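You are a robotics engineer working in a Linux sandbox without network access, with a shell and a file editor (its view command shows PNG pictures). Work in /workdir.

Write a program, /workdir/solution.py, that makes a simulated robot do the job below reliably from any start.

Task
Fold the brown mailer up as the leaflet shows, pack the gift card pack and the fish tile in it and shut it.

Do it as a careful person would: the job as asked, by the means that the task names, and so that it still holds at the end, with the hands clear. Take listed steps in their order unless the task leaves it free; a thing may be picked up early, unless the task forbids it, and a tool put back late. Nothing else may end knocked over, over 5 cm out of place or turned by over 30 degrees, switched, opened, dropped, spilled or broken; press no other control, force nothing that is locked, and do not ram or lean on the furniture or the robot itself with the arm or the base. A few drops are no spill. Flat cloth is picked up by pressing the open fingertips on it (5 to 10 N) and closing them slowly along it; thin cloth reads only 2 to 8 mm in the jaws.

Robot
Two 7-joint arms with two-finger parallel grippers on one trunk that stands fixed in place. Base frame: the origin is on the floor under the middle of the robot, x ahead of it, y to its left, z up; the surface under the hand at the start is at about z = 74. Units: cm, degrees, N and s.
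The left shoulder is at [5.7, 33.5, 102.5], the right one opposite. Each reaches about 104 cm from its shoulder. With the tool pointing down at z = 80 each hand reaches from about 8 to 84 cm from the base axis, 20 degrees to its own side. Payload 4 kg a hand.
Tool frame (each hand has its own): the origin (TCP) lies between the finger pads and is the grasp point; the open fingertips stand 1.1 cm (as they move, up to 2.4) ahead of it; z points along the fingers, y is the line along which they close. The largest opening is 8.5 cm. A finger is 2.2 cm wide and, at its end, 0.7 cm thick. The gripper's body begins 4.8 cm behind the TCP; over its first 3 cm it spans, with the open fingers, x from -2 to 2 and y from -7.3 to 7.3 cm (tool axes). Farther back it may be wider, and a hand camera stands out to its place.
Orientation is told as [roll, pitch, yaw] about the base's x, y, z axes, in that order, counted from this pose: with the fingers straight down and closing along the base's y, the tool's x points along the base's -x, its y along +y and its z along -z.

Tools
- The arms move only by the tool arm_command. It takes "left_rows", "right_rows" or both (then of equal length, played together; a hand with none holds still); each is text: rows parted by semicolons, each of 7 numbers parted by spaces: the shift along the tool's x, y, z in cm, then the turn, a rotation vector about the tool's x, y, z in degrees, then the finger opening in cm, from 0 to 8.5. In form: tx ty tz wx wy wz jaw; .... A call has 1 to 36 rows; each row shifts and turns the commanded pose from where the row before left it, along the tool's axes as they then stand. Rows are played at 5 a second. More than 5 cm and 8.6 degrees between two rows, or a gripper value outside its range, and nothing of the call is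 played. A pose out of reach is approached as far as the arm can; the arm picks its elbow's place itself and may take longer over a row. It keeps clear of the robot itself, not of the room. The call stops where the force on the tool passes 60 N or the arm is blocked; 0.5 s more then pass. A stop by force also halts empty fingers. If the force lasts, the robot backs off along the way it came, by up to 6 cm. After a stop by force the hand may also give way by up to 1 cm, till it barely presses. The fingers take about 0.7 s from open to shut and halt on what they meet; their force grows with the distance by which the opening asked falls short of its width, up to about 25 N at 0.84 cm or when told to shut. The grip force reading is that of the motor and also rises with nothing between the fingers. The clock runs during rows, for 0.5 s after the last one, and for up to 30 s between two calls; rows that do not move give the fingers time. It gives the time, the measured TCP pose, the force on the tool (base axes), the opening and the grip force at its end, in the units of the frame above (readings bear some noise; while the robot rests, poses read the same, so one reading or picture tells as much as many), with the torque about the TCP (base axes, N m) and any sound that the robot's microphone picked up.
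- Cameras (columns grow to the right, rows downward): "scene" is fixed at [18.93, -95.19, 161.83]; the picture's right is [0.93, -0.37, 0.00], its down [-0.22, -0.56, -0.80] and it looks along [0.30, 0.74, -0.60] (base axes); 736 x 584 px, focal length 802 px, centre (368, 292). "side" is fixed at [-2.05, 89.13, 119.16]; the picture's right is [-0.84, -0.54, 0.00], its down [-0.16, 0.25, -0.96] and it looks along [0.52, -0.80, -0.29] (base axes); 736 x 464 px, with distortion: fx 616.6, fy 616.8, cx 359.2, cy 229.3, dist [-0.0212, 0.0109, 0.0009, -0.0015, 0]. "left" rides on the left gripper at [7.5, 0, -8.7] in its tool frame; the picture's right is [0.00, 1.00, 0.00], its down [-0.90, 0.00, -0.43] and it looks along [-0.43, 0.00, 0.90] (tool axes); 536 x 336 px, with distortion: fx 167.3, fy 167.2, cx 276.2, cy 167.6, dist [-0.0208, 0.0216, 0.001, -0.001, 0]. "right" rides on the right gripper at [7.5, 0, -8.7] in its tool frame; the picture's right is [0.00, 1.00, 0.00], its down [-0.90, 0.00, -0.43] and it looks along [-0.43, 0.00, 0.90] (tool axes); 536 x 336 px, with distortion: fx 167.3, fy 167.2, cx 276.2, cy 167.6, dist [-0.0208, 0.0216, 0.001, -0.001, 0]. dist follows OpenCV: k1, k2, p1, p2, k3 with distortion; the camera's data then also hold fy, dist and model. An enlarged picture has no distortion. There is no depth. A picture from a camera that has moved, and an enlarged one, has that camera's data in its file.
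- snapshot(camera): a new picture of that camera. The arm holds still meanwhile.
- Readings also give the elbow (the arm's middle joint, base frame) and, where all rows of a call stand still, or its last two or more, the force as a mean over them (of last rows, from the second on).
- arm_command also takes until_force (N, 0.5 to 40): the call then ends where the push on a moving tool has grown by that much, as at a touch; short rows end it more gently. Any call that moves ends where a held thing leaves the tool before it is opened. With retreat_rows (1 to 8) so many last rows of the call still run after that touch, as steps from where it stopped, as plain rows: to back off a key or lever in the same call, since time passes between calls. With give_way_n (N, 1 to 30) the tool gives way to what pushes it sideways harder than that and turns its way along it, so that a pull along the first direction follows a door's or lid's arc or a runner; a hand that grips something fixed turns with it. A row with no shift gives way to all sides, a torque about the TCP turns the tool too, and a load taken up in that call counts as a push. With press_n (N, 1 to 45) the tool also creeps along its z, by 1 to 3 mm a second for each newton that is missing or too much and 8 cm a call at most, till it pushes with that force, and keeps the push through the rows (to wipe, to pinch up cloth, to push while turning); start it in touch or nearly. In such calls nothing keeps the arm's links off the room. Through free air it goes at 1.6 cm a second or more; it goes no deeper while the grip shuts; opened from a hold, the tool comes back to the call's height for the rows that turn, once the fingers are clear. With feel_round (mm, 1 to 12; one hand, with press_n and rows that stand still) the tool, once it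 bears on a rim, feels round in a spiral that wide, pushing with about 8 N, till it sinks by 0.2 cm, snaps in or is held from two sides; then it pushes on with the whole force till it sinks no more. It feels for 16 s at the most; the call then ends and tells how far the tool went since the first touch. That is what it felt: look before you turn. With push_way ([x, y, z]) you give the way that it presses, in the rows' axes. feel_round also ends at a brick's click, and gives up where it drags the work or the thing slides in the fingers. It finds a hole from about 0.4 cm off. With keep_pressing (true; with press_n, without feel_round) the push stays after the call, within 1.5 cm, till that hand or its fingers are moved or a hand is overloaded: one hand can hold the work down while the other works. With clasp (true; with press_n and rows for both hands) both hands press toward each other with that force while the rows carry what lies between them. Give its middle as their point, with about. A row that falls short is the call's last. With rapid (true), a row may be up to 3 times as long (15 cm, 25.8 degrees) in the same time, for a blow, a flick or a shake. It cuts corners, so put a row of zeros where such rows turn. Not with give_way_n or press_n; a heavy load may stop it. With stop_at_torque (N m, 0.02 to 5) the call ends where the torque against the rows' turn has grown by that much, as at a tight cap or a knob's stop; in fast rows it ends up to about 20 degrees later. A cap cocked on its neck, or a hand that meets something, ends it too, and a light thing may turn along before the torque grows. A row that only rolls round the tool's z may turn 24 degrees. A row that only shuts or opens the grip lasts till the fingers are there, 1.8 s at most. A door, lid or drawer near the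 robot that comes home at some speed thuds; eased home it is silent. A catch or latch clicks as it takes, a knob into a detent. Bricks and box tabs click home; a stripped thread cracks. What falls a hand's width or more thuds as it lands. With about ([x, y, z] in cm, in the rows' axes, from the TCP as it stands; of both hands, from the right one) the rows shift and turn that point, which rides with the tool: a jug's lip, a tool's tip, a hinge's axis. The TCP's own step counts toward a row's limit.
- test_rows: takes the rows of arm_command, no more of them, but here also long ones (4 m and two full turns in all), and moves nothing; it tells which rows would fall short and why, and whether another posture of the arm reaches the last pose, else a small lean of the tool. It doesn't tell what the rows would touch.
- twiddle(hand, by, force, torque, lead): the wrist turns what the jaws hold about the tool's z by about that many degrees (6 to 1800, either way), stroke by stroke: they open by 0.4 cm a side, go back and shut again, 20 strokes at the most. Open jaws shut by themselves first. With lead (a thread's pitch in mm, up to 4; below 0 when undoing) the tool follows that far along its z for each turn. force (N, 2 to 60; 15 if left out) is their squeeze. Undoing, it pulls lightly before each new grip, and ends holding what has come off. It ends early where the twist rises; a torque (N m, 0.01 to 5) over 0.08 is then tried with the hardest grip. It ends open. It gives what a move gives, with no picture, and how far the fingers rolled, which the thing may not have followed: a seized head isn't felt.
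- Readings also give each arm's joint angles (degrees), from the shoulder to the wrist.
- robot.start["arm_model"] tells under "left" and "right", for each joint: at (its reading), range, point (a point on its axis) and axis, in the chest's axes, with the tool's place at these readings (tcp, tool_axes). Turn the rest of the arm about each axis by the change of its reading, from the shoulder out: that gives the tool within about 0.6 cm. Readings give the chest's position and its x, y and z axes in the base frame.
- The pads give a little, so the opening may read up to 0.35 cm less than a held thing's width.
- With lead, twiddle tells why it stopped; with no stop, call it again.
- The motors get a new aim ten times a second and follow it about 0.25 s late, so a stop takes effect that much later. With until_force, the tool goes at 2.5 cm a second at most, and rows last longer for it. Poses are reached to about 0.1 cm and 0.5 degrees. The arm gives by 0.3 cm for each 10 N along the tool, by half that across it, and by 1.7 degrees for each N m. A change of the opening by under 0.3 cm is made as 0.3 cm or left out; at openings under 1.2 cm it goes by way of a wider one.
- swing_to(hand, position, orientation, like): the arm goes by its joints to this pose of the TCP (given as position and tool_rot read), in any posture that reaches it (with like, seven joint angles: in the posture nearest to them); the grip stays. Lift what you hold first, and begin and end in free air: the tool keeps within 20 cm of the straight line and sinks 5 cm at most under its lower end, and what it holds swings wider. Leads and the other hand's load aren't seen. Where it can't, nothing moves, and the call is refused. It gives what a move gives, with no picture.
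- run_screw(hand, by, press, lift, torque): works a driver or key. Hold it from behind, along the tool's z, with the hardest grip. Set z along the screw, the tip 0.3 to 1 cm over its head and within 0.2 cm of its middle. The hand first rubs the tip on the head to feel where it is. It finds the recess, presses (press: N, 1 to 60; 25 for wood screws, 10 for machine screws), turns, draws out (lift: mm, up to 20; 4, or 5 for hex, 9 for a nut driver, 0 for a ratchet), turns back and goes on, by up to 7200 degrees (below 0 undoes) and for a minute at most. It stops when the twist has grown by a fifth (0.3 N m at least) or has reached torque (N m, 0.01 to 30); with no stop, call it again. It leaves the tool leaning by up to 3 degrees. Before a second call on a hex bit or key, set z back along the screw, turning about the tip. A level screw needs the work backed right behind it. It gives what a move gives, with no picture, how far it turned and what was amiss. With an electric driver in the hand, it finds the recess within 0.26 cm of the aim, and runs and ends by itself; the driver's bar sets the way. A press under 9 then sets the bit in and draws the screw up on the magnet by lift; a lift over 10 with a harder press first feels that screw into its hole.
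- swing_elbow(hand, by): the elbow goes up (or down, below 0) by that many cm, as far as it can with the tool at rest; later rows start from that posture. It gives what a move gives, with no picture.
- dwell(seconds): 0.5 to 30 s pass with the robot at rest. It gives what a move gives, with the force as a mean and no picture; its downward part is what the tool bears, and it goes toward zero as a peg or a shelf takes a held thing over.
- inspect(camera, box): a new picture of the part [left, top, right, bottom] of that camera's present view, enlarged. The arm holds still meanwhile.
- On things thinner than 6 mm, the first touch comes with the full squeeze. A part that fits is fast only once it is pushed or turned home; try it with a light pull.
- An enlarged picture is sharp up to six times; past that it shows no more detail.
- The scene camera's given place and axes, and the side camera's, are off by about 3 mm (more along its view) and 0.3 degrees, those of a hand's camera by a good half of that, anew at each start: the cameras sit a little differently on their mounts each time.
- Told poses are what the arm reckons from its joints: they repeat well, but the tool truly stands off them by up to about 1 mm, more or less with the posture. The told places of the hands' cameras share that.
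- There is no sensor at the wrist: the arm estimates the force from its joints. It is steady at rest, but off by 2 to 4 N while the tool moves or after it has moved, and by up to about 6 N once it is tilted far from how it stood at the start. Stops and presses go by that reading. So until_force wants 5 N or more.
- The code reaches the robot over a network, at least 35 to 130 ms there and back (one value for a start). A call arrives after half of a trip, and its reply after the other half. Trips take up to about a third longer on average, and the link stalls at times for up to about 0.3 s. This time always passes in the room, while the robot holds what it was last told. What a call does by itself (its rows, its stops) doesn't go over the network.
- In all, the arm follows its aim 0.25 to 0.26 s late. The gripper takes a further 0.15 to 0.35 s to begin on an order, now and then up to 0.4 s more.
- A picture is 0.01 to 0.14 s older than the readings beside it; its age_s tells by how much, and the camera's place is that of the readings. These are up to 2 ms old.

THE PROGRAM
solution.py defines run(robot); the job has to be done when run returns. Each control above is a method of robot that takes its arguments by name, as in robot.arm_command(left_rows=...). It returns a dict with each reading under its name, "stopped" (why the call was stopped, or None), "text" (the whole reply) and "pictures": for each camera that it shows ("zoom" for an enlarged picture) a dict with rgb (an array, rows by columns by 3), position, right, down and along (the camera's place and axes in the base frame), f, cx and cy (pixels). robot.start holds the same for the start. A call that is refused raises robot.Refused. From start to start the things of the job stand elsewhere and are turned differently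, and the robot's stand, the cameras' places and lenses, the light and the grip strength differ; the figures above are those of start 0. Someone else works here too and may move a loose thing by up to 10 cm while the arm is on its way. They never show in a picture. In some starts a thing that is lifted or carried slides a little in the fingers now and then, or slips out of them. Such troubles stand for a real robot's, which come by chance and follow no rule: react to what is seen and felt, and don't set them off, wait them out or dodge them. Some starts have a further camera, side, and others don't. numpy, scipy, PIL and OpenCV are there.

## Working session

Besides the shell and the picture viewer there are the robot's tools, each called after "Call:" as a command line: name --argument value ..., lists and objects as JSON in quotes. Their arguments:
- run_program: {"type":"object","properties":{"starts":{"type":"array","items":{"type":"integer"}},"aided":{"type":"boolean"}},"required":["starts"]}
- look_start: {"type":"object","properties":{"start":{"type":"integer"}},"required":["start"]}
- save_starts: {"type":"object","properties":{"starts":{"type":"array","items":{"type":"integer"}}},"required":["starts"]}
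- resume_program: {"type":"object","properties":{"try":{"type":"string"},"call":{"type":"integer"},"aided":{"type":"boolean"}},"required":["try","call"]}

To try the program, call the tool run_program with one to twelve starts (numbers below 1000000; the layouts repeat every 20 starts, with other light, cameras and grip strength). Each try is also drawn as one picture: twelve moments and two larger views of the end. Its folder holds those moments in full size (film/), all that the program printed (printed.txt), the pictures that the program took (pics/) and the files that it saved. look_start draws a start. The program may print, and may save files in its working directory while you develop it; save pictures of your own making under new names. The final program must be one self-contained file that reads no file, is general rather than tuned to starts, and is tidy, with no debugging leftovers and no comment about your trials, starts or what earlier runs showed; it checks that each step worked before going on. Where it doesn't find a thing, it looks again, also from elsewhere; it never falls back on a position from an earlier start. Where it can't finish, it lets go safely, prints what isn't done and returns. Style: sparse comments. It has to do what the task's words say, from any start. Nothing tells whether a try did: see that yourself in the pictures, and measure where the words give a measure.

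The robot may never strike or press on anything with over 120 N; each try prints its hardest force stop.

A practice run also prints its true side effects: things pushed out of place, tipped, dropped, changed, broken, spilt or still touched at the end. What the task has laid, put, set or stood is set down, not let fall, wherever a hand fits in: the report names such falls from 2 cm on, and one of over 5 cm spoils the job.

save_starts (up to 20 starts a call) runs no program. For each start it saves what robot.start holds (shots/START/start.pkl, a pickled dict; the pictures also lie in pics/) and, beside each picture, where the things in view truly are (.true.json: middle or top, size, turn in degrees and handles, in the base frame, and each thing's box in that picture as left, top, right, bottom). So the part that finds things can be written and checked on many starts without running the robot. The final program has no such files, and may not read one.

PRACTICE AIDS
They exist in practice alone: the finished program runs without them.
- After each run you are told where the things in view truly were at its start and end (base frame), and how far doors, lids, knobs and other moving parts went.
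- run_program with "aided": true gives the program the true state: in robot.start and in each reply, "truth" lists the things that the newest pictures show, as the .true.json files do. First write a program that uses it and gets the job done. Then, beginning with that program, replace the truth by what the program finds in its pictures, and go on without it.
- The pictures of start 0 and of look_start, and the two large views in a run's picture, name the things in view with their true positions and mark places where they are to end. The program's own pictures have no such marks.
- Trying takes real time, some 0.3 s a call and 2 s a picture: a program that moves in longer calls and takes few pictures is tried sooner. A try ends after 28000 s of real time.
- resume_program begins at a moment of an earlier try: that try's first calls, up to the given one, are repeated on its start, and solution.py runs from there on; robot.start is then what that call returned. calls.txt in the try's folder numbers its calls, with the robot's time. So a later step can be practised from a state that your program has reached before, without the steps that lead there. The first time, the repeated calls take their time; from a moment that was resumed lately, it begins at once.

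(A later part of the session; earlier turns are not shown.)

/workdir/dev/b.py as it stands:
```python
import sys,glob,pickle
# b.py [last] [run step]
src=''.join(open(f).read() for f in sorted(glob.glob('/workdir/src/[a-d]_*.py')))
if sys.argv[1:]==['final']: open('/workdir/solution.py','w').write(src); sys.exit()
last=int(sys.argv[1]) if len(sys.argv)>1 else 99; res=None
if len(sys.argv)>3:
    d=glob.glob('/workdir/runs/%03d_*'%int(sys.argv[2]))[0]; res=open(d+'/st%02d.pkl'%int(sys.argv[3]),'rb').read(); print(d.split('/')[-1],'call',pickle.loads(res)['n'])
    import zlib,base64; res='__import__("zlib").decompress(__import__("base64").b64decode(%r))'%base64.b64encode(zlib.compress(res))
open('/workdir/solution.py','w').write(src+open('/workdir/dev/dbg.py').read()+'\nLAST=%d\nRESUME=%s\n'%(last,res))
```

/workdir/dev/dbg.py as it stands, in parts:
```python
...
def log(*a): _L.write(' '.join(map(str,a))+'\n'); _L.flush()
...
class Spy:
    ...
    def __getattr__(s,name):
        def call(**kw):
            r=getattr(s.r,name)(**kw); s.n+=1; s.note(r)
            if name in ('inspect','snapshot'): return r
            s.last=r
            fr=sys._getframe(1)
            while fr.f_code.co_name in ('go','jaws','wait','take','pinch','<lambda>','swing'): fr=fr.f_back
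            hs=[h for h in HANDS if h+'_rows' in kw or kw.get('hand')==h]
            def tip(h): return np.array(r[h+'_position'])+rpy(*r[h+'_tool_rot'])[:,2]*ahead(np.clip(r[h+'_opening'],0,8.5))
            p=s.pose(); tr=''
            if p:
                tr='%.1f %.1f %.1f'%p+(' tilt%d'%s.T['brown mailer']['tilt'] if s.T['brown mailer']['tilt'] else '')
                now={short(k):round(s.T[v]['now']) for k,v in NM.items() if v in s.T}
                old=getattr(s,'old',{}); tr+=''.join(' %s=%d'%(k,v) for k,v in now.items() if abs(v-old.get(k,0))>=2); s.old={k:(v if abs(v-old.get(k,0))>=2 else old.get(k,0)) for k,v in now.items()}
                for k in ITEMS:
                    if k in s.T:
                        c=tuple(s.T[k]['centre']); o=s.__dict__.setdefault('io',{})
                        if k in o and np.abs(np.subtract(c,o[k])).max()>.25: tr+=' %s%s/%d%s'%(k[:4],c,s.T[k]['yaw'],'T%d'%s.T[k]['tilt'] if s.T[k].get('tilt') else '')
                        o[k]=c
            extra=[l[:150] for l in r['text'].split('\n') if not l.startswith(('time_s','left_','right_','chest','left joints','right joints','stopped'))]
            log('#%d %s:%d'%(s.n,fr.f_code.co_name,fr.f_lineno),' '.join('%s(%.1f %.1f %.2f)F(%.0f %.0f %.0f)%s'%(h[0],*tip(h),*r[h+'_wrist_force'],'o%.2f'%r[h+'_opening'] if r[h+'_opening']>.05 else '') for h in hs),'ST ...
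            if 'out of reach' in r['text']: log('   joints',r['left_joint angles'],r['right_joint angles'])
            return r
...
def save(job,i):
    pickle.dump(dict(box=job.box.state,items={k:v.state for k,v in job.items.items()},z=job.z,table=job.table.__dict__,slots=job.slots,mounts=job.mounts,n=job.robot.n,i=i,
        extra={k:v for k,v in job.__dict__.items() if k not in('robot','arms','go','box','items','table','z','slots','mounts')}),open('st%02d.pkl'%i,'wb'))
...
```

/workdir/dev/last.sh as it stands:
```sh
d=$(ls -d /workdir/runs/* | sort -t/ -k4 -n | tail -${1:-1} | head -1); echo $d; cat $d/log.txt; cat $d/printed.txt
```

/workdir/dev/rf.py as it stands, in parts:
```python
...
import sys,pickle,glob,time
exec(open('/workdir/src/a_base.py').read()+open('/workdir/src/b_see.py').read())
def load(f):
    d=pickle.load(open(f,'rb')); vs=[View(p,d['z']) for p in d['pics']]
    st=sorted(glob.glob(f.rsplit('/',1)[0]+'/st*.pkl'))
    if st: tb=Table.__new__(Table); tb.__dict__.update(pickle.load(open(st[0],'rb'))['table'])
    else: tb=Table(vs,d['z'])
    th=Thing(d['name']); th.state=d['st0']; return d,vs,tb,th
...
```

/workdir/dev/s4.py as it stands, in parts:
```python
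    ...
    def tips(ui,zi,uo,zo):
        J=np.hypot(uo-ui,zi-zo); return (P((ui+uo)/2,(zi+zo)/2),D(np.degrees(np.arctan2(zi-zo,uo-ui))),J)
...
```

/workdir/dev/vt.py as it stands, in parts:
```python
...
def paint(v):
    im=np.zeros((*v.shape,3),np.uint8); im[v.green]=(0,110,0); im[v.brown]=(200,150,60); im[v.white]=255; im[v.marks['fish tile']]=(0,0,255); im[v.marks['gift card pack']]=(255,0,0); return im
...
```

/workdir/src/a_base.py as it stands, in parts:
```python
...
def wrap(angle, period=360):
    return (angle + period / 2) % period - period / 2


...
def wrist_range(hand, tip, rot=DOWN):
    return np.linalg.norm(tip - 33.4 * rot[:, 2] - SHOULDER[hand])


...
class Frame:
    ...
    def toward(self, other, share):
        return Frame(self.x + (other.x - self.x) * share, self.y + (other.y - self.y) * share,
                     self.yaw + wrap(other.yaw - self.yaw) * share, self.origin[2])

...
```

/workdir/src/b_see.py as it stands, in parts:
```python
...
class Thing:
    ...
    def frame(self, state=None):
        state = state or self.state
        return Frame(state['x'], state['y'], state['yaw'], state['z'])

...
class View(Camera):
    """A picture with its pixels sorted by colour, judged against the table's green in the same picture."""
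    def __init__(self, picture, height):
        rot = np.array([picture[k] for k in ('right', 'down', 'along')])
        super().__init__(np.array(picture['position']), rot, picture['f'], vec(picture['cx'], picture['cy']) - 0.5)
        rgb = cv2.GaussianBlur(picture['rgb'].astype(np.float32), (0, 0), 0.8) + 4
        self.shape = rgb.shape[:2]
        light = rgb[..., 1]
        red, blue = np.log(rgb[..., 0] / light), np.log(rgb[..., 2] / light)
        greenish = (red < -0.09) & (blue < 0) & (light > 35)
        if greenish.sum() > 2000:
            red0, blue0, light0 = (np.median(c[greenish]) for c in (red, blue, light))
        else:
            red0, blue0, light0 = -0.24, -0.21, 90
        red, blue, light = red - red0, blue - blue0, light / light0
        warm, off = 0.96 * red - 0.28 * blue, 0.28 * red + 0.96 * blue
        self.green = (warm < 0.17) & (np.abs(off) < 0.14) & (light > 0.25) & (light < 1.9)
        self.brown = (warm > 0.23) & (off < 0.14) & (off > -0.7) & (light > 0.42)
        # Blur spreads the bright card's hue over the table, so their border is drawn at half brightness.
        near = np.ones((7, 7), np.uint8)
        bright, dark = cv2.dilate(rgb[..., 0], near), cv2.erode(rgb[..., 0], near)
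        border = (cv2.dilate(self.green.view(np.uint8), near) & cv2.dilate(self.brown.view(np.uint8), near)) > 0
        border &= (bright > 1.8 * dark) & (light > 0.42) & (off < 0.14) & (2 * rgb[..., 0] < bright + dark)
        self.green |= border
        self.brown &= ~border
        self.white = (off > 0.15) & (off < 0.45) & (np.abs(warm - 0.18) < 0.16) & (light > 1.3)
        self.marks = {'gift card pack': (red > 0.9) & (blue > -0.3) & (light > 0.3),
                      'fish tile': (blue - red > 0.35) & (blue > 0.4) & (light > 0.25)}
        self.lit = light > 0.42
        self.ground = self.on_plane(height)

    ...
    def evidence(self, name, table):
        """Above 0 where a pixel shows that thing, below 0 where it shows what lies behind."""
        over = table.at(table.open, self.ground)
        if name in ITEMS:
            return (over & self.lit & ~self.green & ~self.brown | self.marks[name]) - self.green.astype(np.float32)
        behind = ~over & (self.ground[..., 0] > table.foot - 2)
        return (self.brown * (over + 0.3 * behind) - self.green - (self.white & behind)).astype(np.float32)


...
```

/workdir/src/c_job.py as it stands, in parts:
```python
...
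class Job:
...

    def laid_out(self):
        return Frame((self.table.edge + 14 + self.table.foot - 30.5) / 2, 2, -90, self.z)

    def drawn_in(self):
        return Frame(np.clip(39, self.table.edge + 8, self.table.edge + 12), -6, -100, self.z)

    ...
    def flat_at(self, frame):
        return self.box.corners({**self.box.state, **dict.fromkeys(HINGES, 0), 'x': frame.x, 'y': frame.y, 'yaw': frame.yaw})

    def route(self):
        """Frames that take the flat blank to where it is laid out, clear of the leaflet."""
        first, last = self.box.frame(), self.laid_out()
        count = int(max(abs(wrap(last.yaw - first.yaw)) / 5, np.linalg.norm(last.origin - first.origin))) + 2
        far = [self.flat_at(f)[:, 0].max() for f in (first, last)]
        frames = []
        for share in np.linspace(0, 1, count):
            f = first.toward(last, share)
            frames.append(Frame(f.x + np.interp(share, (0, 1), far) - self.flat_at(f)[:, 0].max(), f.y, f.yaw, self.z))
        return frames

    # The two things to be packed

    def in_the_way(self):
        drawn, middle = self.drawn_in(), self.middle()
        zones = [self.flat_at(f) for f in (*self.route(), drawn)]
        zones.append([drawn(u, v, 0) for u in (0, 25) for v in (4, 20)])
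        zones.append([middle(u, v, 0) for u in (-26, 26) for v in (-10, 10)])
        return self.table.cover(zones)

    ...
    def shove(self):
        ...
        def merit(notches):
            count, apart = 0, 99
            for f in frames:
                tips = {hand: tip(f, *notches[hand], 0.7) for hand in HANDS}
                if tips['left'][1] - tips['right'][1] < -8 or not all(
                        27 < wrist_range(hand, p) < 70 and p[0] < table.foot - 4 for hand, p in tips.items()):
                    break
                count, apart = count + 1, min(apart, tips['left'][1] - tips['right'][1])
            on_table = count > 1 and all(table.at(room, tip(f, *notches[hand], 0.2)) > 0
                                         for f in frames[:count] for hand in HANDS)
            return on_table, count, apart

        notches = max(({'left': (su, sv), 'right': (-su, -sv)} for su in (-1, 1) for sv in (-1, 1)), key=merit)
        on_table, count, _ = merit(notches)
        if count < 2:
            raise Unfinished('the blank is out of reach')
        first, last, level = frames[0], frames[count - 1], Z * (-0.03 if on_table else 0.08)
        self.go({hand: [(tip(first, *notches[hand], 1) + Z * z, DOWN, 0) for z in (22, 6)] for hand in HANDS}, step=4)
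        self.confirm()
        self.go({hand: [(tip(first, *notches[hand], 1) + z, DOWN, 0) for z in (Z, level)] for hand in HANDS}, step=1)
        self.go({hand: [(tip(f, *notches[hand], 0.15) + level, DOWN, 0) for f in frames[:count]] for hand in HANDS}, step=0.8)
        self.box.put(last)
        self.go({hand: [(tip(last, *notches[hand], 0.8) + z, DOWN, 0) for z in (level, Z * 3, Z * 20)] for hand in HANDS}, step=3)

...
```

```bash
sh /workdir/dev/last.sh | cut -c1-200
```

```text
/workdir/runs/060_start101
#1 start:630 l(54.2 26.8 108.07)F(2 1 -0) r(51.3 -18.2 107.99)F(-0 1 3)   | 53.7 7.3 152.0
#2 start:632 l(42.0 22.0 111.98)F(1 2 -1) r(42.0 -22.1 111.97)F(2 2 1)   | 53.7 7.3 152.0
#3 start:636 l(42.0 22.0 111.95)F(1 3 1)   | 53.7 7.3 152.0
#4 survey:585 l(42.0 22.0 112.06)F(-1 2 1) r(42.0 -22.0 111.98)F(-0 -1 2)   | 53.7 7.3 152.0
#7 survey:585 l(52.0 33.9 110.08)F(2 2 -1) r(52.0 -34.0 110.06)F(1 -0 -1)   | 53.7 7.3 152.0
FIT@9 mailer ok m 0.33 0.01 (53.9 7.1 152.6) err 0.24 -0.17 0.6 
FIT@9 gift c ok m 1.00 0.07 (38.8 -30.0 18.0) err 0.43 -0.77 1.0 
FIT@9 fish t ok m 1.00 0.03 (49.4 32.7 195.6) err 0.09 0.01 5.6 
#10 feel_table:654 r(49.0 -29.0 76.00)F(0 1 -0)   | 53.7 7.3 152.0
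#11 feel_table:655 r(49.0 -29.0 73.94)F(0 2 1) STOP stopped in row 17 (right hand): the force on the tool changed by as much as was asked; the commanded pose now lies on th  | 53.7 7.3 152.0
#12 feel_table:658 r(49.0 -29.0 102.02)F(-0 0 -0)   | 53.7 7.3 152.0
TABLE z 73.94 edge 26.0 foot 72.5
STEP 0 laying the blank out call 12 t=33
#13 stand_by:609 l(56.1 27.3 101.93)F(1 1 1) r(55.9 -12.8 101.92)F(0 4 0)   | 53.7 7.3 152.4
FIT@15 mailer ok m 0.03 (53.8 7.2 152.4) err 0.12 -0.12 0.0 
#16 take_up:707 r(38.7 -30.0 79.97)F(1 -0 1)o7.45   | 53.7 7.3 152.0
FIT@17 gift c ok m 0.02 (38.4 -29.4 16.3) err -0.02 -0.17 -0.7 
#18 take_up:718 r(38.3 -29.4 74.65)F(1 0 2)o7.45   | 53.7 7.3 152.0
#19 take_up:719 r(38.3 -29.3 74.64)F(2 1 2)o5.85   | 53.7 7.3 152.0
#20 take_up:720 r(38.3 -29.2 74.78)F(0 1 1)o5.49   | 53.7 7.3 152.0
#21 take_up:721 r(38.3 -29.3 75.91)F(2 3 1)o5.49   | 53.7 7.3 152.0 gift(38.3, -29.2, 75.9)/16
#22 park:740 r(43.9 -39.5 75.90)F(0 1 2)o5.49   | 53.7 7.3 152.0 gift(43.9, -39.5, 75.9)/90
#23 park:742 r(43.9 -39.5 74.87)F(1 2 0)o5.49   | 53.7 7.3 152.0 gift(43.9, -39.5, 74.9)/90
#24 park:743 r(43.9 -39.4 74.67)F(-0 2 1)o7.39   | 53.7 7.3 152.0
#25 park:745 r(43.9 -39.4 85.96)F(-0 0 0)o7.39   | 53.7 7.3 152.4
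FIT@26 gift c BAD m 0.14 (44.0 -39.5 -90.0) err 0.05 -0.15 0.0 
#27 look_at:750 r(43.8 -39.4 99.99)F(-1 -1 1)o7.39   | 53.7 7.3 152.4
#28 survey:585 l(42.0 22.1 111.90)F(2 1 0) r(41.9 -22.0 111.92)F(-1 2 1)   | 53.7 7.3 152.0
FIT@30 gift c ok m 0.04 (44.3 -40.2 -88.6) err 0.40 -0.83 1.4 
#31 shove:813 l(42.3 22.7 79.91)F(0 2 0) r(65.3 -8.2 80.14)F(1 1 -1)   | 53.7 7.3 152.4
CONF@33 m 0.07 plan err 0.12 -0.12 0.0 seen err 0.42 -0.12 0.0
#34 shove:815 l(42.3 22.7 73.97)F(2 0 2) r(65.4 -8.1 74.05)F(2 1 2)   | 53.7 7.3 152.4
#35 shove:816 l(37.0 15.8 73.96)F(2 4 4) r(67.5 -3.1 74.24)F(-0 1 6)   | 52.2 5.8 168.3
#36 shove:818 l(36.6 16.6 93.87)F(2 -0 -1) r(68.1 -3.7 93.96)F(2 2 1)   | 52.4 5.7 168.2
#37 stand_by:609 l(56.1 26.4 101.87)F(1 1 -0) r(55.9 -13.6 101.89)F(0 2 3)   | 52.4 5.7 168.0
FIT@39 mailer ok m 0.03 (52.5 5.5 168.1) err 0.11 -0.23 0.1 
#40 shove:813 l(37.2 17.0 79.92)F(1 2 0) r(67.7 -5.9 79.98)F(-1 1 4)   | 52.4 5.7 168.2
CONF@42 m 0.06 plan err 0.11 -0.23 -0.1 seen err 0.41 -0.23 -0.1
#43 shove:815 l(37.3 17.0 73.97)F(0 1 6) r(67.7 -6.0 73.96)F(-0 0 5)   | 52.4 5.7 168.2
#44 shove:816 l(37.1 14.6 73.97)F(2 3 3) r(67.6 -3.8 73.98)F(-3 -0 4)   | 52.2 5.4 171.5
#45 shove:818 l(36.5 15.2 93.83)F(1 2 -1) r(68.3 -4.5 93.88)F(-1 0 1)   | 52.2 5.4 171.5
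#46 stand_by:609 l(56.0 25.5 101.71)F(3 2 0) r(55.9 -14.7 101.85)F(0 1 2)   | 52.2 5.4 172.0
FIT@48 mailer ok m 0.02 (52.2 5.2 171.5) err 0.04 -0.20 -0.5 
ABORT Unfinished('the blank is out of reach') [45.1, 42.9, 77.6, 72.3, -41.6, 95.0, -156.0] [54.2, 48.0, 82.4, 66.6, 131.4, -99.9, 13.5]
```

```bash
cd /workdir; python3 - <<'EOF'
import sys,pickle
sys.path.insert(0,'dev')
from vt import *
d=pickle.load(open('runs/060_start101/f026_gift.pkl','rb')); v=View(d['pics'][0],74)
a=np.array(Image.open('runs/060_start101/f026.jpg')); t=Image.open('runs/060_start101/table.png'); t=np.array(t.resize((int(360*a.shape[0]/220),a.shape[0]),0))
Image.fromarray(np.hstack([a,paint(v),t])).save('/tmp/a.png'); print(a.shape)
EOF
```

```text
(332, 536, 3)
```

View /tmp/a.png

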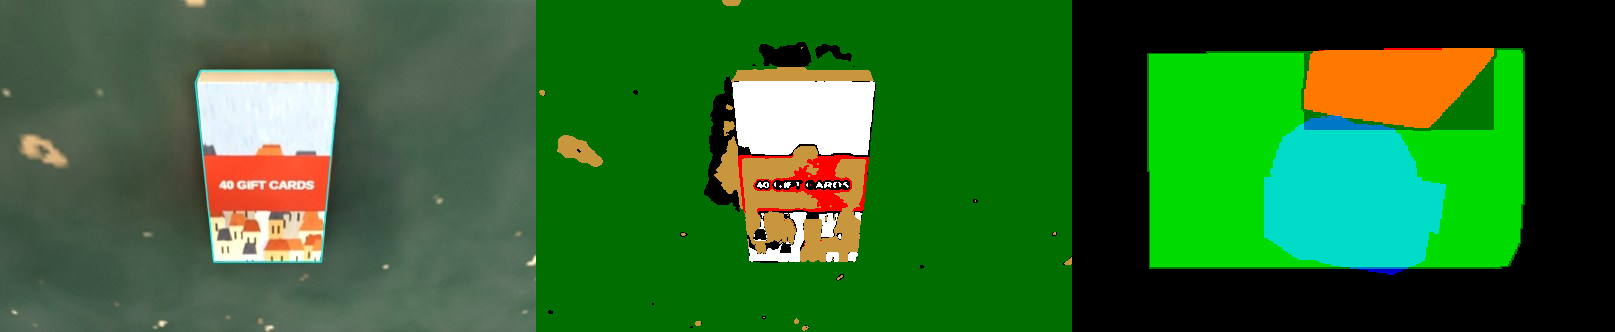

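```bash
cd /workdir; python3 - <<'EOF'
s=open('src/b_see.py').read()
s=s.replace("(red > 0.9) & (blue > -0.3) & (light > 0.3)","(red > 0.85) & (red + blue > 0.5) & (light > 0.3)")
s=s.replace("self.lit = light > 0.42","self.lit = light > 1.2")
s=s.replace("return (over & self.lit & ~self.green & ~self.brown | self.marks[name]) - self.green.astype(np.float32)","return (over & (self.lit & ~self.green & ~self.brown | self.marks[name])) - self.green.astype(np.float32)")
s=s.replace("""        self.lit = light""","""        self.brown &= ~self.marks['gift card pack']
        self.lit = light""")
open('src/b_see.py','w').write(s)
s=open('src/c_job.py').read()
i=s.index("    def laid_out(self):"); j=s.index("    def drawn_in")
s=s[:i]+'''    def laid_out(self, y=2, yaw=-90):
        """Midway between the robot and the leaflet."""
        reach = self.flat_at(Frame(0, y, yaw, self.z))[:, 0]
        return Frame(min(max(self.table.edge + 21.5, 18 - reach.min()), self.table.foot - 1.6 - reach.max()), y, yaw, self.z)

'''+s[j:]
i=s.index("        first, last = self.box.frame(), self.laid_out()"); j=s.index("    # The two things")
s=s[:i]+'''        first, last = self.box.frame(), self.laid_out()
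        turn = int(abs(wrap(last.yaw - first.yaw)) / 4) + 2
        turning = [self.laid_out(f.y, f.yaw) for f in (first.toward(last, share) for share in np.linspace(0, 1, turn))]
        slide = int(abs(turning[0].x - first.x))
        return [first.toward(turning[0], i / (slide + 1)) for i in range(slide + 1)] + turning

'''+s[j:]
s=s.replace("Z * (-0.03 if on_table else 0.08)","Z * (-0.12 if on_table else 0.08)")
s=s.replace("(tip(f, *notches[hand], 0.15) + level","(tip(f, *notches[hand], 0.25) + level")
s=s.replace("""                if tips['left'][1] - tips['right'][1] < -8 or not all(
                        27 < wrist_range(hand, p) < 70 and p[0] < table.foot - 4 for hand, p in tips.items()):""","""                if tips['left'][1] - tips['right'][1] < -8 or not all(27 < wrist_range(*tip) < 70 for tip in tips.items()):""")
open('src/c_job.py','w').write(s)
s=open('dev/dbg.py').read()
s=s.replace("""            if 'out of reach' in r['text']: log""","""            for h in hs:
                j=r[h+'_joint angles']
                if j[5]<15 or abs(j[4])>95 or abs(j[6])>168 or j[3]>138: log('   J',h,[round(x) for x in j])
            if 'out of reach' in r['text']: log""")
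open('dev/dbg.py','w').write(s)
EOF
python3 dev/b.py 2
```

```text
(no output)
```

Call:
run_program --starts '[101]' --aided true

```text
start 101: the program ran to its end; ended at 339 s after 168 calls; force stops 0; side effects: none; picture: runs/061_start101/film.png
truly, at the start (base frame, cm): brown mailer middle [53.7, 7.3, 74.1], turned 152.0 degrees; gift card pack middle [38.4, -29.2, 74.8], turned 17.0 degrees; brown mailer inside top [53.5, 7.0, 74.3], turned 152.0 degrees; fish tile middle [49.3, 32.7, 74.8], turned -170.0 degrees; brown mailer right front ear middle [47.1, 21.0, 74.1], turned to -0.0 degrees (shut 90.0, open 0.0); brown mailer left lid wing middle [55.0, -14.0, 74.1], turned to 0.0 degrees (shut 90.0, open 0.0); brown mailer front wall middle [58.0, 15.5, 74.1], turned to 0.0 degrees (shut 90.0, open 0.0); brown mailer tuck flap middle [41.3, -16.5, 74.1], turned to -0.0 degrees (shut 90.0, open 0.0); brown mailer lid middle [45.3, -8.9, 74.1], turned to -0.0 degrees (shut 90.0, open 0.0); brown mailer left back ear middle [60.4, -6.4, 74.1], turned to 0.0 degrees (shut 90.0, open 0.0); brown mailer right outer wall middle [42.3, 13.3, 74.1], turned to 0.0 degrees (shut 90.0, open 0.0); brown mailer right wall top middle [39.3, 14.9, 74.1], turned to 0.0 degrees (shut 90.0, open 0.0); brown mailer back wall middle [49.5, -0.8, 74.1], turned to -0.0 degrees (shut 90.0, open 0.0); brown mailer right inner wall middle [36.3, 16.4, 74.1], turned to 0.0 degrees (shut 90.0, open 0.0); brown mailer left front ear middle [68.8, 9.7, 74.1], turned to -0.0 degrees (shut 90.0, open 0.0); brown mailer right lid wing middle [35.5, -3.9, 74.1], turned to 0.0 degrees (shut 90.0, open 0.0)
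truly, at the end (base frame, cm): brown mailer middle [38.1, -5.9, 74.1], turned -100.0 degrees; gift card pack middle [43.6, -39.5, 74.8], turned 90.0 degrees; brown mailer inside top [38.5, -6.0, 74.3], turned -100.0 degrees; fish tile middle [49.3, 32.7, 74.8], turned -170.0 degrees; brown mailer right lid wing middle [46.5, -18.5, 85.3], turned to 0.4 degrees (shut 90.0, open 0.0); brown mailer tuck flap middle [52.0, -8.3, 92.9], turned to 23.3 degrees (shut 90.0, open 0.0); brown mailer left lid wing middle [50.3, 3.1, 85.3], turned to 0.5 degrees (shut 90.0, open 0.0); brown mailer lid middle [48.3, -7.7, 85.2], turned to -23.7 degrees (shut 90.0, open 0.0); brown mailer right back ear middle [43.1, -19.1, 76.9], turned to -11.9 degrees (shut 90.0, open 0.0); brown mailer left back ear middle [47.2, 4.8, 76.9], turned to -11.9 degrees (shut 90.0, open 0.0); brown mailer left front ear middle [33.5, 7.3, 77.0], turned to -5.8 degrees (shut 90.0, open 0.0); brown mailer left inner wall middle [41.4, 13.4, 74.2], turned to -0.0 degrees (shut 90.0, open 0.0); brown mailer left wall top middle [40.9, 10.1, 74.2], turned to 0.0 degrees (shut 90.0, open 0.0); brown mailer right inner wall middle [34.7, -25.2, 74.2], turned to -0.0 degrees (shut 90.0, open 0.0); brown mailer right wall top middle [35.3, -22.0, 74.2], turned to -0.0 degrees (shut 90.0, open 0.0); brown mailer left outer wall middle [40.3, 6.8, 74.2], turned to 0.0 degrees (shut 90.0, open 0.0)
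truly, parts that move: brown mailer right front ear turns from 90 (shut) to 0 (open) degrees: -0 at the start, -18.4 to 0.2 on the way, -5.8 at the end; brown mailer left lid wing turns from 90 (shut) to 0 (open) degrees: 0 at the start, 0 to 0.5 on the way, 0.5 at the end; brown mailer front wall turns from 90 (shut) to 0 (open) degrees: 0 at the start, 0 to 144.5 on the way, 83.8 at the end; brown mailer tuck flap turns from 90 (shut) to 0 (open) degrees: -0 at the start, -0 to 90 on the way, 23.3 at the end; brown mailer lid turns from 90 (shut) to 0 (open) degrees: -0 at the start, -48.7 to 6.8 on the way, -23.7 at the end; brown mailer left back ear turns from 90 (shut) to 0 (open) degrees: 0 at the start, -27.9 to 0.2 on the way, -11.9 at the end; brown mailer right outer wall turns from 90 (shut) to 0 (open) degrees: 0 at the start, 0 to 0.2 on the way, 0 at the end; brown mailer right wall top turns from 90 (shut) to 0 (open) degrees: 0 at the start, 0 to 0.1 on the way, -0 at the end
the back wall: a pose is out of reach
the back wall: a pose is out of reach
```

```bash
sh /workdir/dev/last.sh | cut -c1-170 | tail -n +14
```

```text
STEP 0 laying the blank out call 12 t=32
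#13 stand_by:610 l(56.1 27.1 101.92)F(0 1 -0) r(55.9 -12.8 101.93)F(2 2 3)   | 53.7 7.3 152.4
FIT@15 mailer ok m 0.03 (53.8 7.1 152.3) err 0.12 -0.17 -0.1 
#16 take_up:707 r(38.6 -29.9 79.93)F(-0 0 -0)o7.45   | 53.7 7.3 152.0
FIT@17 gift c ok m 0.00 (38.4 -29.6 16.7) err 0.05 -0.37 -0.3 
#18 take_up:718 r(38.4 -29.6 74.63)F(2 0 0)o7.45   | 53.7 7.3 152.0
#19 take_up:719 r(38.5 -29.6 74.69)F(2 2 0)o5.85   | 53.7 7.3 152.0
#20 take_up:720 r(38.5 -29.6 74.87)F(2 1 3)o5.49   | 53.7 7.3 152.0
#21 take_up:721 r(38.5 -29.5 75.96)F(0 1 -0)o5.49   | 53.7 7.3 152.0 gift(38.3, -29.2, 75.9)/17
#22 park:740 r(44.0 -39.6 75.94)F(1 2 2)o5.49   | 53.7 7.3 152.0 gift(43.6, -39.6, 75.8)/90
   J right [-17, 32, -6, 133, 123, 0, 69]
#23 park:742 r(44.0 -39.5 74.88)F(2 1 2)o5.49   | 53.7 7.3 152.0 gift(43.6, -39.5, 74.8)/90
   J right [-22, 35, -13, 134, 124, 5, 69]
#24 park:743 r(44.0 -39.5 74.66)F(1 1 3)o7.39   | 53.7 7.3 152.0
   J right [-24, 37, -15, 133, 125, 7, 68]
#25 park:745 r(43.9 -39.5 85.93)F(-1 2 1)o7.39   | 53.7 7.3 152.4
   J right [13, 18, 32, 129, 146, -25, 46]
FIT@26 gift c ok m 0.00 (43.6 -39.6 -90.2) err 0.02 -0.07 -0.2 
#27 look_at:750 r(43.9 -39.4 99.93)F(0 2 0)o7.39   | 53.7 7.3 152.4
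   J right [29, 1, 43, 114, 174, -50, 17]
#28 shove:812 l(42.3 22.6 79.92)F(2 2 0) r(65.3 -8.3 79.94)F(-1 1 -0)   | 53.7 7.3 152.4
   J right [37, 60, 37, 57, 146, -72, -5]
CONF@30 m 0.07 plan err 0.12 -0.17 -0.1 seen err 0.42 -0.17 -0.1
#31 shove:814 l(42.4 22.6 73.96)F(-1 3 4) r(65.4 -8.3 73.95)F(-1 1 4)   | 53.7 7.3 152.4
   J right [37, 64, 36, 59, 144, -66, -4]
#32 shove:815 l(29.9 9.4 73.97)F(3 6 6) r(65.2 1.6 73.98)F(-1 -0 1)   | 47.3 5.3 -170.3
   J right [42, 71, 38, 43, 143, -74, -16]
#33 shove:817 l(29.2 9.7 93.91)F(2 0 -1) r(65.9 1.1 93.91)F(1 2 2)   | 47.2 5.1 -169.8
   J right [33, 66, 39, 12, 144, -105, -26]
#34 stand_by:610 l(51.6 25.5 101.89)F(1 1 -1) r(51.5 -14.6 101.94)F(1 1 1)   | 47.2 5.1 -170.0
   J right [48, 29, 45, 76, 160, -83, -5]
FIT@36 mailer ok m 0.02 (47.4 5.0 190.1) err 0.17 -0.11 0.1 
#37 shove:812 l(63.0 16.0 79.94)F(1 1 -2) r(31.7 -6.0 79.92)F(-0 0 1)   | 47.2 5.1 -169.8
   J right [71, 31, 34, 119, 152, -38, -19]
CONF@39 m 0.05 plan err 0.17 -0.11 -0.1 seen err 0.47 -0.11 -0.1
#40 shove:814 l(63.0 15.9 73.94)F(0 3 4) r(31.8 -5.9 73.95)F(2 3 6)   | 47.2 5.1 -169.8
   J right [65, 38, 26, 121, 144, -28, -12]
#41 shove:815 l(42.8 21.3 73.97)F(5 3 5) r(40.7 -15.2 73.96)F(-4 3 5)   | 42.2 2.8 -120.2
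   J right [45, 40, 26, 118, 147, -30, 5]
#42 shove:815 l(33.9 18.3 73.96)F(6 6 7) r(48.9 -14.1 73.95)F(-2 -0 5)   | 41.8 2.1 -92.9
   J right [42, 46, 28, 102, 148, -40, 4]
#43 shove:817 l(33.2 18.7 93.87)F(2 2 1) r(49.3 -14.7 93.97)F(-0 2 -0)   | 41.8 2.1 -92.9
   J right [47, 29, 37, 90, 162, -68, -7]
#44 stand_by:610 l(45.4 22.1 101.86)F(1 1 -1) r(45.3 -18.1 101.95)F(-1 2 1)   | 41.8 2.1 -92.9
   J right [50, 18, 40, 89, 168, -77, -9]
FIT@46 mailer ok m 0.01 (42.0 1.9 267.4) err 0.22 -0.20 0.4 
STEP 1 the front wall call 46 t=92
#47 fold_front:844 l(44.0 1.9 81.83)F(2 3 2) r(30.8 -0.2 81.83)F(-1 1 2)o4.48   | 41.8 2.1 -92.9
   J right [82, 35, 43, 111, 148, -47, -114]
CONF@49 m 0.02 plan err 0.22 -0.20 0.4 seen err 5.52 -6.60 38.7
#50 hold_down:235 l(44.1 1.9 75.66)F(2 1 -2)   | 41.8 2.1 -92.9
#51 hold_down:237 l(44.1 1.8 74.74)F(-6 5 26)   | 41.8 2.1 -92.9
#52 bear:231 l(44.1 1.8 74.74)F(-7 6 30)   | 41.8 2.1 -92.9
#53 turn_up:825 r(31.0 -0.2 75.61)F(1 1 1)o4.48   | 41.8 2.1 -92.9
   J right [84, 41, 39, 118, 141, -30, -112]
#54 turn_up:826 r(31.0 -0.1 74.31)F(1 1 9)o4.48   | 41.8 2.1 -92.9
   J right [82, 42, 36, 118, 139, -28, -110]
#55 turn_up:827 r(32.0 -0.2 74.25)F(-14 -2 9)o4.65   | 42.0 2.0 -92.5
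   J right [79, 42, 35, 116, 141, -30, -110]
#56 turn_up:829 r(34.1 -0.5 78.46)F(-16 -1 10)o4.68   | 42.3 1.9 -91.7 front=44
   J right [80, 39, 41, 112, 146, -38, -111]
#57 turn_up:830    | 42.3 1.9 -91.7
#58 turn_up:831 r(31.3 -0.2 75.13)F(2 1 1)o4.48   | 42.3 1.9 -91.7 front=20
   J right [91, 42, 41, 121, 140, -22, -116]
#59 turn_up:832 r(35.7 -0.4 75.96)F(-3 1 1)o0.84   | 42.3 1.9 -91.7 front=83
   J right [71, 43, 36, 108, 143, -42, -107]
#60 turn_up:833 r(35.7 -0.4 76.00)F(-3 0 -0)o0.84   | 42.3 1.9 -91.7
   J right [72, 43, 36, 108, 143, -42, -107]
#61 turn_up:834 r(36.0 -0.4 76.07)F(3 -0 2)o0.31   | 42.3 1.9 -91.7 front=89
   J right [72, 43, 36, 108, 144, -41, -107]
#62 fold_front:849 l(47.1 25.7 93.90)F(1 3 0)   | 42.1 1.9 -92.6
#63 fold_front:851 r(31.5 -7.5 76.09)F(0 3 2)o0.28   | 38.0 -6.0 -99.7
   J right [71, 36, 36, 123, 140, -32, -106]
#64 fold_front:853 r(33.2 -7.7 75.62)F(-3 0 12)o0.31   | 38.2 -6.0 -99.9 tilt1 front=142 back=2 feL=-7 feR=-7
   J right [33, 67, 22, 77, 141, -96, -96]
#65 fold_front:854    | 38.2 -6.0 -99.7 tilt1 front=144 feL=-18 feR=-18
#66 fold_front:855 r(31.6 -7.5 76.12)F(1 0 3)o0.28   | 38.1 -6.0 -99.9 front=90 back=0 feL=-6 feR=-6
   J right [71, 36, 36, 123, 140, -32, -105]
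#67 fold_front:857 r(33.3 -21.5 96.00)F(0 0 2)   | 38.1 -6.0 -99.9 front=84
   J right [94, 4, 77, 118, 176, -61, -15]
#68 stand_by:610 l(42.0 14.1 101.94)F(2 1 -0) r(42.1 -26.0 102.02)F(0 3 0)   | 38.1 -6.0 -99.9
   J right [67, 16, 72, 99, 164, -77, 8]
FIT@70 mailer ok m 0.02 (38.3 -6.1 -99.8) err 0.25 -0.12 0.1 front=82/84
STEP 2 the back wall call 70 t=144
#71 fold_back:876 l(52.3 -8.4 81.86)F(1 1 0) r(65.0 -10.9 82.00)F(0 3 -0)o4.51   | 38.1 -6.0 -99.9
   J left [73, 48, 52, 113, -110, 38, -80]
   J right [41, 69, 70, 52, 118, -93, -93]
CONF@73 m 0.04 plan err 0.25 -0.12 0.1 seen err -10.95 -7.22 37.1
#74 hold_down:235 l(52.3 -8.4 75.66)F(2 3 -0)   | 38.1 -6.0 -99.9
   J left [72, 57, 50, 114, -123, 43, -71]
#75 hold_down:237 l(52.3 -8.4 74.90)F(-2 6 24)   | 38.1 -6.0 -99.9
   J left [72, 59, 51, 114, -126, 45, -70]
#76 bear:231 l(52.3 -8.4 74.89)F(-4 8 31)   | 38.1 -6.0 -99.9
   J left [72, 59, 51, 115, -127, 45, -69]
#77 turn_up:825 r(66.1 -11.0 75.76)F(1 2 -1)o4.51   | 38.1 -6.0 -99.9
   J right [38, 75, 67, 48, 116, -90, -94]
#78 turn_up:826 r(66.2 -11.0 74.28)F(-1 3 5)o4.51   | 38.1 -6.0 -99.9
   J right [38, 76, 66, 48, 116, -89, -94]
#79 turn_up:827 r(65.0 -10.9 74.39)F(15 3 1)o4.68   | 38.1 -6.0 -99.9
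   J right [41, 75, 67, 54, 116, -87, -91]
#80 turn_up:829 r(63.0 -10.7 78.42)F(9 0 4)o4.68   | 38.1 -6.0 -99.9 tuck=50
   J right [44, 70, 68, 59, 118, -88, -90]
#81 turn_up:830    | 38.1 -6.0 -99.9
#82 turn_up:831 r(66.0 -11.0 75.22)F(-0 2 -1)o4.51   | 38.1 -6.0 -99.9 tuck=24
   J right [29, 79, 63, 31, 116, -100, -102]
#83 turn_up:832 r(62.2 -10.5 76.17)F(5 -1 1)o0.67   | 38.1 -6.0 -99.9 tuck=85
   J right [47, 66, 59, 70, 126, -73, -90]
#84 turn_up:833 r(62.3 -10.4 76.14)F(4 -0 1)o0.67   | 38.1 -6.0 -99.9
   J right [47, 66, 59, 70, 126, -73, -90]
#85 turn_up:834 r(62.0 -10.4 76.14)F(-2 -0 0)o0.28   | 38.1 -6.0 -99.9 tuck=89
   J right [47, 66, 59, 69, 126, -73, -90]
#86 fold_back:881 l(48.9 -7.8 81.90)F(0 2 -2)  ['left hand out of reach, approached as far as the arm can: row 6 (row 6: the arm would meet the other arm; short by 0.8 cm
   J left [86, 52, 64, 116, -103, 39, -108]
   joints [86.2, 52.0, 64.2, 115.5, -102.9, 39.1, -107.9] [46.8, 65.5, 58.7, 69.5, 125.6, -73.0, -89.8]
PRINT the back wall: a pose is out of reach
#87 withdraw:1116 l(48.8 -7.8 82.13)F(2 0 0)o3.00   | 38.4 -6.1 -99.9
   J left [89, 56, 70, 116, -103, 45, -110]
#88 withdraw:1116 r(62.2 -10.4 76.41)F(1 1 -0)o3.00   | 36.6 -5.8 -99.9 tuck=53
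   J right [47, 65, 59, 70, 126, -72, -90]
#89 withdraw:1116 l(44.9 -4.6 89.54)F(2 1 1)o3.00   | 36.5 -5.8 -100.0
#90 withdraw:1116 r(62.1 -10.4 85.45)F(2 2 2)o3.00   | 36.4 -5.8 -100.0 tuck=50
   J right [47, 59, 62, 66, 130, -81, -93]
#91 withdraw:1116 l(45.0 5.4 99.95)F(0 1 -1)o3.00   | 36.4 -5.8 -100.0
#92 withdraw:1116 r(61.9 -20.3 100.03)F(0 2 -0)o3.00   | 36.4 -5.8 -100.0
   J right [39, 47, 66, 58, 138, -96, -88]
#93 stand_by:610 l(42.5 13.9 101.96)F(2 1 -1) r(42.2 -26.2 101.75)F(0 -0 1)   | 36.4 -5.8 -99.9
   J right [54, 11, 53, 99, 171, -74, 1]
FIT@95 mailer ok m 0.02 (36.7 -5.9 -99.8) err 0.27 -0.08 0.1 back=2/0 lid=-2/0 tuck=47/50
#96 fold_back:876 l(50.5 -8.2 81.91)F(2 3 -1) r(63.2 -10.5 81.96)F(2 2 0)o4.51   | 36.4 -5.8 -99.9
   J left [79, 51, 60, 116, -112, 44, -82]
   J right [41, 63, 57, 58, 130, -84, -95]
CONF@98 m 0.06 plan err 0.27 -0.08 0.1 seen err -7.73 -7.58 35.9
#99 hold_down:235 l(50.6 -8.2 75.68)F(2 2 0)   | 36.4 -5.8 -99.9
   J left [77, 60, 57, 117, -124, 48, -74]
#100 hold_down:237 l(50.6 -8.2 74.90)F(-4 6 23)   | 36.5 -5.8 -100.0
   J left [77, 62, 56, 118, -127, 50, -72]
#101 bear:231 l(50.6 -8.2 74.90)F(-6 8 30)   | 36.5 -5.8 -100.0
   J left [77, 62, 56, 118, -128, 50, -72]
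#102 bear:231 l(50.6 -8.2 74.90)F(-8 10 34)   | 36.5 -5.8 -100.0
   J left [77, 62, 56, 118, -128, 50, -72]
#103 turn_up:825 r(64.5 -10.7 75.74)F(-1 3 1)o4.51   | 36.5 -5.8 -100.0 tuck=43
   J right [38, 70, 54, 54, 127, -83, -95]
#104 turn_up:826 r(64.6 -10.8 74.38)F(2 2 5)o4.56   | 36.5 -5.8 -100.0 tuck=12
   J right [38, 71, 54, 54, 127, -82, -95]
#105 turn_up:827 r(62.7 -10.5 74.27)F(3 -0 1)o4.56   | 36.5 -5.9 -100.0 tuck=29
   J right [41, 69, 54, 60, 127, -79, -93]
#106 turn_up:829 r(60.7 -10.1 77.76)F(2 -1 1)o4.56   | 36.5 -5.9 -100.0 tuck=61
   J right [43, 65, 56, 64, 128, -80, -92]
#107 turn_up:830    | 36.5 -5.9 -100.0
#108 turn_up:831 r(64.2 -10.7 75.29)F(-0 1 2)o4.51   | 36.5 -5.9 -100.0 tuck=39
   J right [31, 74, 52, 40, 127, -93, -100]
#109 turn_up:832 r(60.5 -10.1 76.11)F(3 1 1)o0.64   | 36.5 -5.9 -99.9 tuck=86
   J right [49, 63, 57, 75, 127, -69, -89]
#110 turn_up:833 r(60.5 -10.1 76.11)F(3 1 1)o0.64   | 36.5 -5.9 -99.9
   J right [49, 63, 57, 75, 127, -69, -89]
#111 turn_up:834 r(60.4 -10.1 76.10)F(-3 0 2)o0.28   | 36.5 -5.9 -99.9 tuck=90
   J right [49, 64, 57, 74, 127, -70, -89]
#112 fold_back:881 l(46.6 -7.5 82.54)F(1 0 -1)  ['left hand out of reach, approached as far as the arm can: row 8 (row 8: the arm would meet the other arm; short by 1.7 c
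   J left [84, 44, 54, 117, -99, 27, -110]
   joints [84.1, 43.5, 53.7, 117.4, -99.3, 27.1, -109.7] [48.9, 63.5, 57.3, 74.3, 126.6, -69.6, -89.2]
PRINT the back wall: a pose is out of reach
#113 withdraw:1116 l(46.5 -7.5 82.71)F(1 2 -2)o3.00   | 36.7 -5.8 -100.0
   J left [67, 35, 26, 117, -106, 9, -96]
#114 withdraw:1116 r(60.5 -10.0 76.29)F(-1 3 0)o3.00   | 34.8 -5.5 -100.0 tuck=54
   J right [49, 63, 57, 74, 127, -70, -89]
#115 withdraw:1116 l(42.5 -4.5 90.23)F(1 3 -2)o3.00   | 34.7 -5.5 -100.0 tuck=52
   J left [44, 20, -7, 120, -128, -12, -70]
#116 withdraw:1116 r(60.2 -10.0 85.39)F(-0 1 -0)o3.00   | 34.6 -5.5 -100.0
   J right [50, 56, 61, 70, 132, -78, -93]
#117 withdraw:1116 l(42.4 5.4 99.98)F(3 2 -1)o3.00   | 34.6 -5.5 -100.0
   J left [-5, 3, -42, 120, -176, -24, -11]
#118 withdraw:1116 r(60.0 -20.1 100.01)F(-0 1 -0)o3.00   | 34.6 -5.5 -100.0
   J right [42, 45, 65, 63, 140, -93, -87]
#119 stand_by:610 l(40.7 14.1 101.92)F(1 1 -0) r(40.5 -25.9 101.88)F(-0 1 1)   | 34.6 -5.5 -99.9
   J left [1, 16, -36, 92, -170, -76, -38]
   J right [56, 8, 52, 101, 173, -74, -3]
FIT@121 mailer ok m 0.02 (34.9 -5.8 -99.4) err 0.29 -0.25 0.5 back=4/0 lid=-5/0 tuck=54/51
#122 bring_to:922 l(37.9 24.2 101.92)F(2 0 0)   | 34.6 -5.5 -99.9
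   J left [-21, 7, -41, 102, -176, -73, -20]
#123 by_front_wall:913 r(26.9 -12.0 83.01)F(0 3 1)o3.08   | 34.6 -5.5 -99.9
   J right [34, 13, 8, 145, 118, -20, -67]
CONF@125 m 0.03 plan err 0.29 -0.25 0.5 seen err 0.59 -0.55 0.5
#126 by_front_wall:915 r(27.8 -9.7 76.42)F(-1 1 1)o0.81   | 35.1 -5.6 -99.4
   J right [-6, 43, -53, 145, 117, 20, -69]
#127 by_front_wall:916 r(27.9 -9.8 76.44)F(-1 1 1)o0.28   | 34.8 -5.5 -99.5 front=90
   J right [-6, 43, -53, 145, 117, 21, -69]
#128 by_front_wall:917 r(31.0 -10.0 76.46)F(1 1 2)o0.28   | 37.9 -5.8 -100.0
   J right [-5, 39, -45, 140, 111, 12, -59]
#129 bring_to:923 r(28.1 -26.7 93.92)F(1 3 1)   | 37.9 -5.7 -100.0 front=84
   J right [8, -7, 20, 134, 158, -55, -75]
#130 stand_by:610 l(42.0 13.9 101.93)F(0 2 0) r(41.8 -26.0 101.95)F(1 2 -1)   | 37.9 -5.7 -100.0
   J left [-3, 19, -42, 89, -167, -77, -41]
   J right [37, 9, 31, 98, 175, -74, -5]
FIT@132 mailer ok m 0.02 (38.2 -5.9 -99.8) err 0.27 -0.23 0.2 back=4/-0 lid=-5/0 tuck=58/51
#133 fold_back:876 l(52.0 -8.4 81.91)F(2 2 0) r(64.6 -10.6 81.88)F(1 1 0)o4.51   | 37.9 -5.7 -100.0
   J left [44, 38, 6, 112, -135, 11, -41]
   J right [34, 61, 40, 52, 144, -81, -102]
CONF@135 m 0.03 plan err 0.27 -0.23 0.2 seen err 0.27 -1.23 2.2
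#136 hold_down:235 l(52.0 -8.4 75.73)F(2 3 0)   | 37.9 -5.7 -100.0
   J left [51, 47, 16, 113, -142, 22, -37]
#137 hold_down:237 l(52.1 -8.4 74.87)F(-5 6 21)   | 38.0 -5.8 -99.9
   J left [51, 49, 17, 114, -144, 25, -36]
#138 bear:231 l(52.1 -8.4 74.87)F(-8 8 30)   | 38.0 -5.8 -99.9
   J left [52, 49, 18, 114, -144, 25, -36]
#139 bear:231 l(52.1 -8.4 74.87)F(-7 9 32)   | 38.0 -5.8 -99.9
   J left [52, 49, 18, 114, -145, 26, -36]
#140 turn_up:825 r(65.9 -10.8 75.82)F(1 3 0)o4.51   | 38.0 -5.8 -99.9 tuck=45
   J right [32, 68, 39, 48, 141, -80, -102]
#141 turn_up:826 r(66.0 -10.7 74.45)F(1 1 5)o4.56   | 38.0 -5.8 -99.9 tuck=15
   J right [31, 69, 39, 48, 140, -79, -102]
#142 turn_up:827 r(64.0 -10.5 74.27)F(0 1 3)o4.56   | 38.0 -5.8 -99.9 tuck=30
   J right [34, 66, 37, 55, 142, -75, -100]
#143 turn_up:829 r(62.0 -10.1 77.82)F(3 2 0)o4.56   | 38.0 -5.8 -99.9 tuck=63
   J right [36, 62, 39, 60, 143, -76, -100]
#144 turn_up:830    | 38.0 -5.8 -99.9
#145 turn_up:831 r(65.6 -10.7 75.28)F(-0 2 1)o4.51   | 38.0 -5.8 -100.0 tuck=41
   J right [26, 74, 37, 32, 140, -93, -106]
#146 turn_up:832 r(61.9 -10.1 76.14)F(4 0 2)o0.64   | 38.0 -5.8 -100.0 tuck=88
   J right [41, 59, 40, 70, 142, -64, -98]
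#147 turn_up:833 r(61.9 -10.1 76.12)F(3 1 1)o0.64   | 38.0 -5.8 -100.0
   J right [41, 59, 40, 70, 142, -64, -99]
#148 turn_up:834 r(61.9 -10.1 76.14)F(1 -1 2)o0.28   | 38.0 -5.8 -100.0 tuck=90
   J right [41, 59, 40, 70, 142, -64, -98]
#149 fold_back:881 l(38.0 -5.9 85.97)F(1 1 -0)   | 38.1 -5.9 -99.7
   J left [73, 25, 17, 120, -149, -13, -76]
#150 hold_down:235 l(37.9 -5.9 75.81)F(2 2 -0)   | 38.0 -5.9 -99.7
   J left [81, 42, 30, 124, -149, 7, -82]
#151 hold_down:237 l(38.0 -5.9 74.71)F(-3 7 24)   | 38.1 -5.9 -99.7
   J left [82, 44, 31, 124, -150, 10, -83]
#152 bear:231 l(38.0 -5.9 74.70)F(-4 9 31)   | 38.1 -5.9 -99.7
   J left [82, 44, 31, 124, -150, 11, -83]
#153 fold_back:883 r(38.9 -6.1 93.47)F(0 2 2)o0.28   | 38.1 -5.9 -99.7 back=100 lid=7 tuck=3
   J right [106, 27, 74, 113, 164, -45, -127]
#154 fold_back:884    | 38.1 -5.9 -99.9
#155 fold_back:885 r(51.6 -8.4 92.53)F(1 1 2)o0.28   | 38.1 -5.9 -99.9 back=63 lid=3 tuck=24
   J right [59, 41, 56, 81, 146, -76, -101]
#156 fold_back:886 r(51.6 -8.4 97.97)F(1 2 -0)o3.00   | 38.1 -5.9 -99.9 back=49 lid=1
   J right [59, 38, 57, 75, 149, -83, -104]
#157 fold_back:887 r(46.9 -7.5 77.93)F(2 2 2)   | 38.1 -5.9 -99.9 back=70
   J right [27, 73, 35, 51, 130, -111, -93]
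#158 fold_back:890 r(41.3 -6.6 77.61)F(11 1 8)   | 38.1 -5.9 -99.9 back=132 lid=-25
   J right [33, 68, 35, 68, 131, -102, -86]
#159 fold_back:897 r(41.0 -6.5 77.36)F(11 1 14)   | 38.1 -5.9 -99.9 back=137 lid=-33 beL=-4 beR=-4
   J right [34, 68, 35, 69, 131, -102, -86]
#160 fold_back:897 r(40.8 -6.5 77.03)F(11 -0 19)   | 38.1 -5.9 -99.9 back=142 lid=-42 beL=-15 beR=-15
   J right [34, 68, 35, 69, 131, -102, -86]
#161 fold_back:897 r(40.7 -6.5 76.96)F(11 -1 20)   | 38.1 -5.9 -99.9 back=144 lid=-44 beL=-19 beR=-19
   J right [34, 68, 35, 70, 131, -102, -86]
#162 fold_back:898    | 38.1 -5.9 -99.9 back=147 lid=-49 beL=-28 beR=-28
#163 fold_back:899 r(45.2 -7.2 78.54)F(-0 2 3)   | 38.1 -5.9 -99.9 back=92 lid=-24 beL=-12 beR=-12
   J right [29, 71, 35, 56, 130, -109, -91]
#164 fold_back:901 r(44.8 -31.5 77.43)F(-2 1 1)   | 38.1 -5.9 -100.0 back=81
   J right [-2, 72, 9, 55, 164, -108, -82]
#165 fold_back:902 l(39.9 16.0 95.95)F(2 -0 -0) r(35.6 -32.0 95.87)F(1 2 0)   | 38.1 -5.9 -99.9
   J left [15, 14, -15, 103, -176, -64, -31]
   J right [72, 4, 76, 118, 176, -61, 5]
#166 stand_by:610 l(42.1 14.0 102.00)F(-0 2 -0) r(42.1 -26.0 101.87)F(1 2 1)   | 38.1 -5.9 -100.0
   J left [16, 15, -15, 90, -176, -76, -32]
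   J right [66, 15, 70, 99, 165, -76, 7]
FIT@168 mailer ok m 0.04 (38.4 -6.0 -99.8) err 0.25 -0.08 0.2 back=75/81 lid=-16/-24 tuck=26/23
STEP 3 the left ears call 168 t=339
the back wall: a pose is out of reach
the back wall: a pose is out of reach
```

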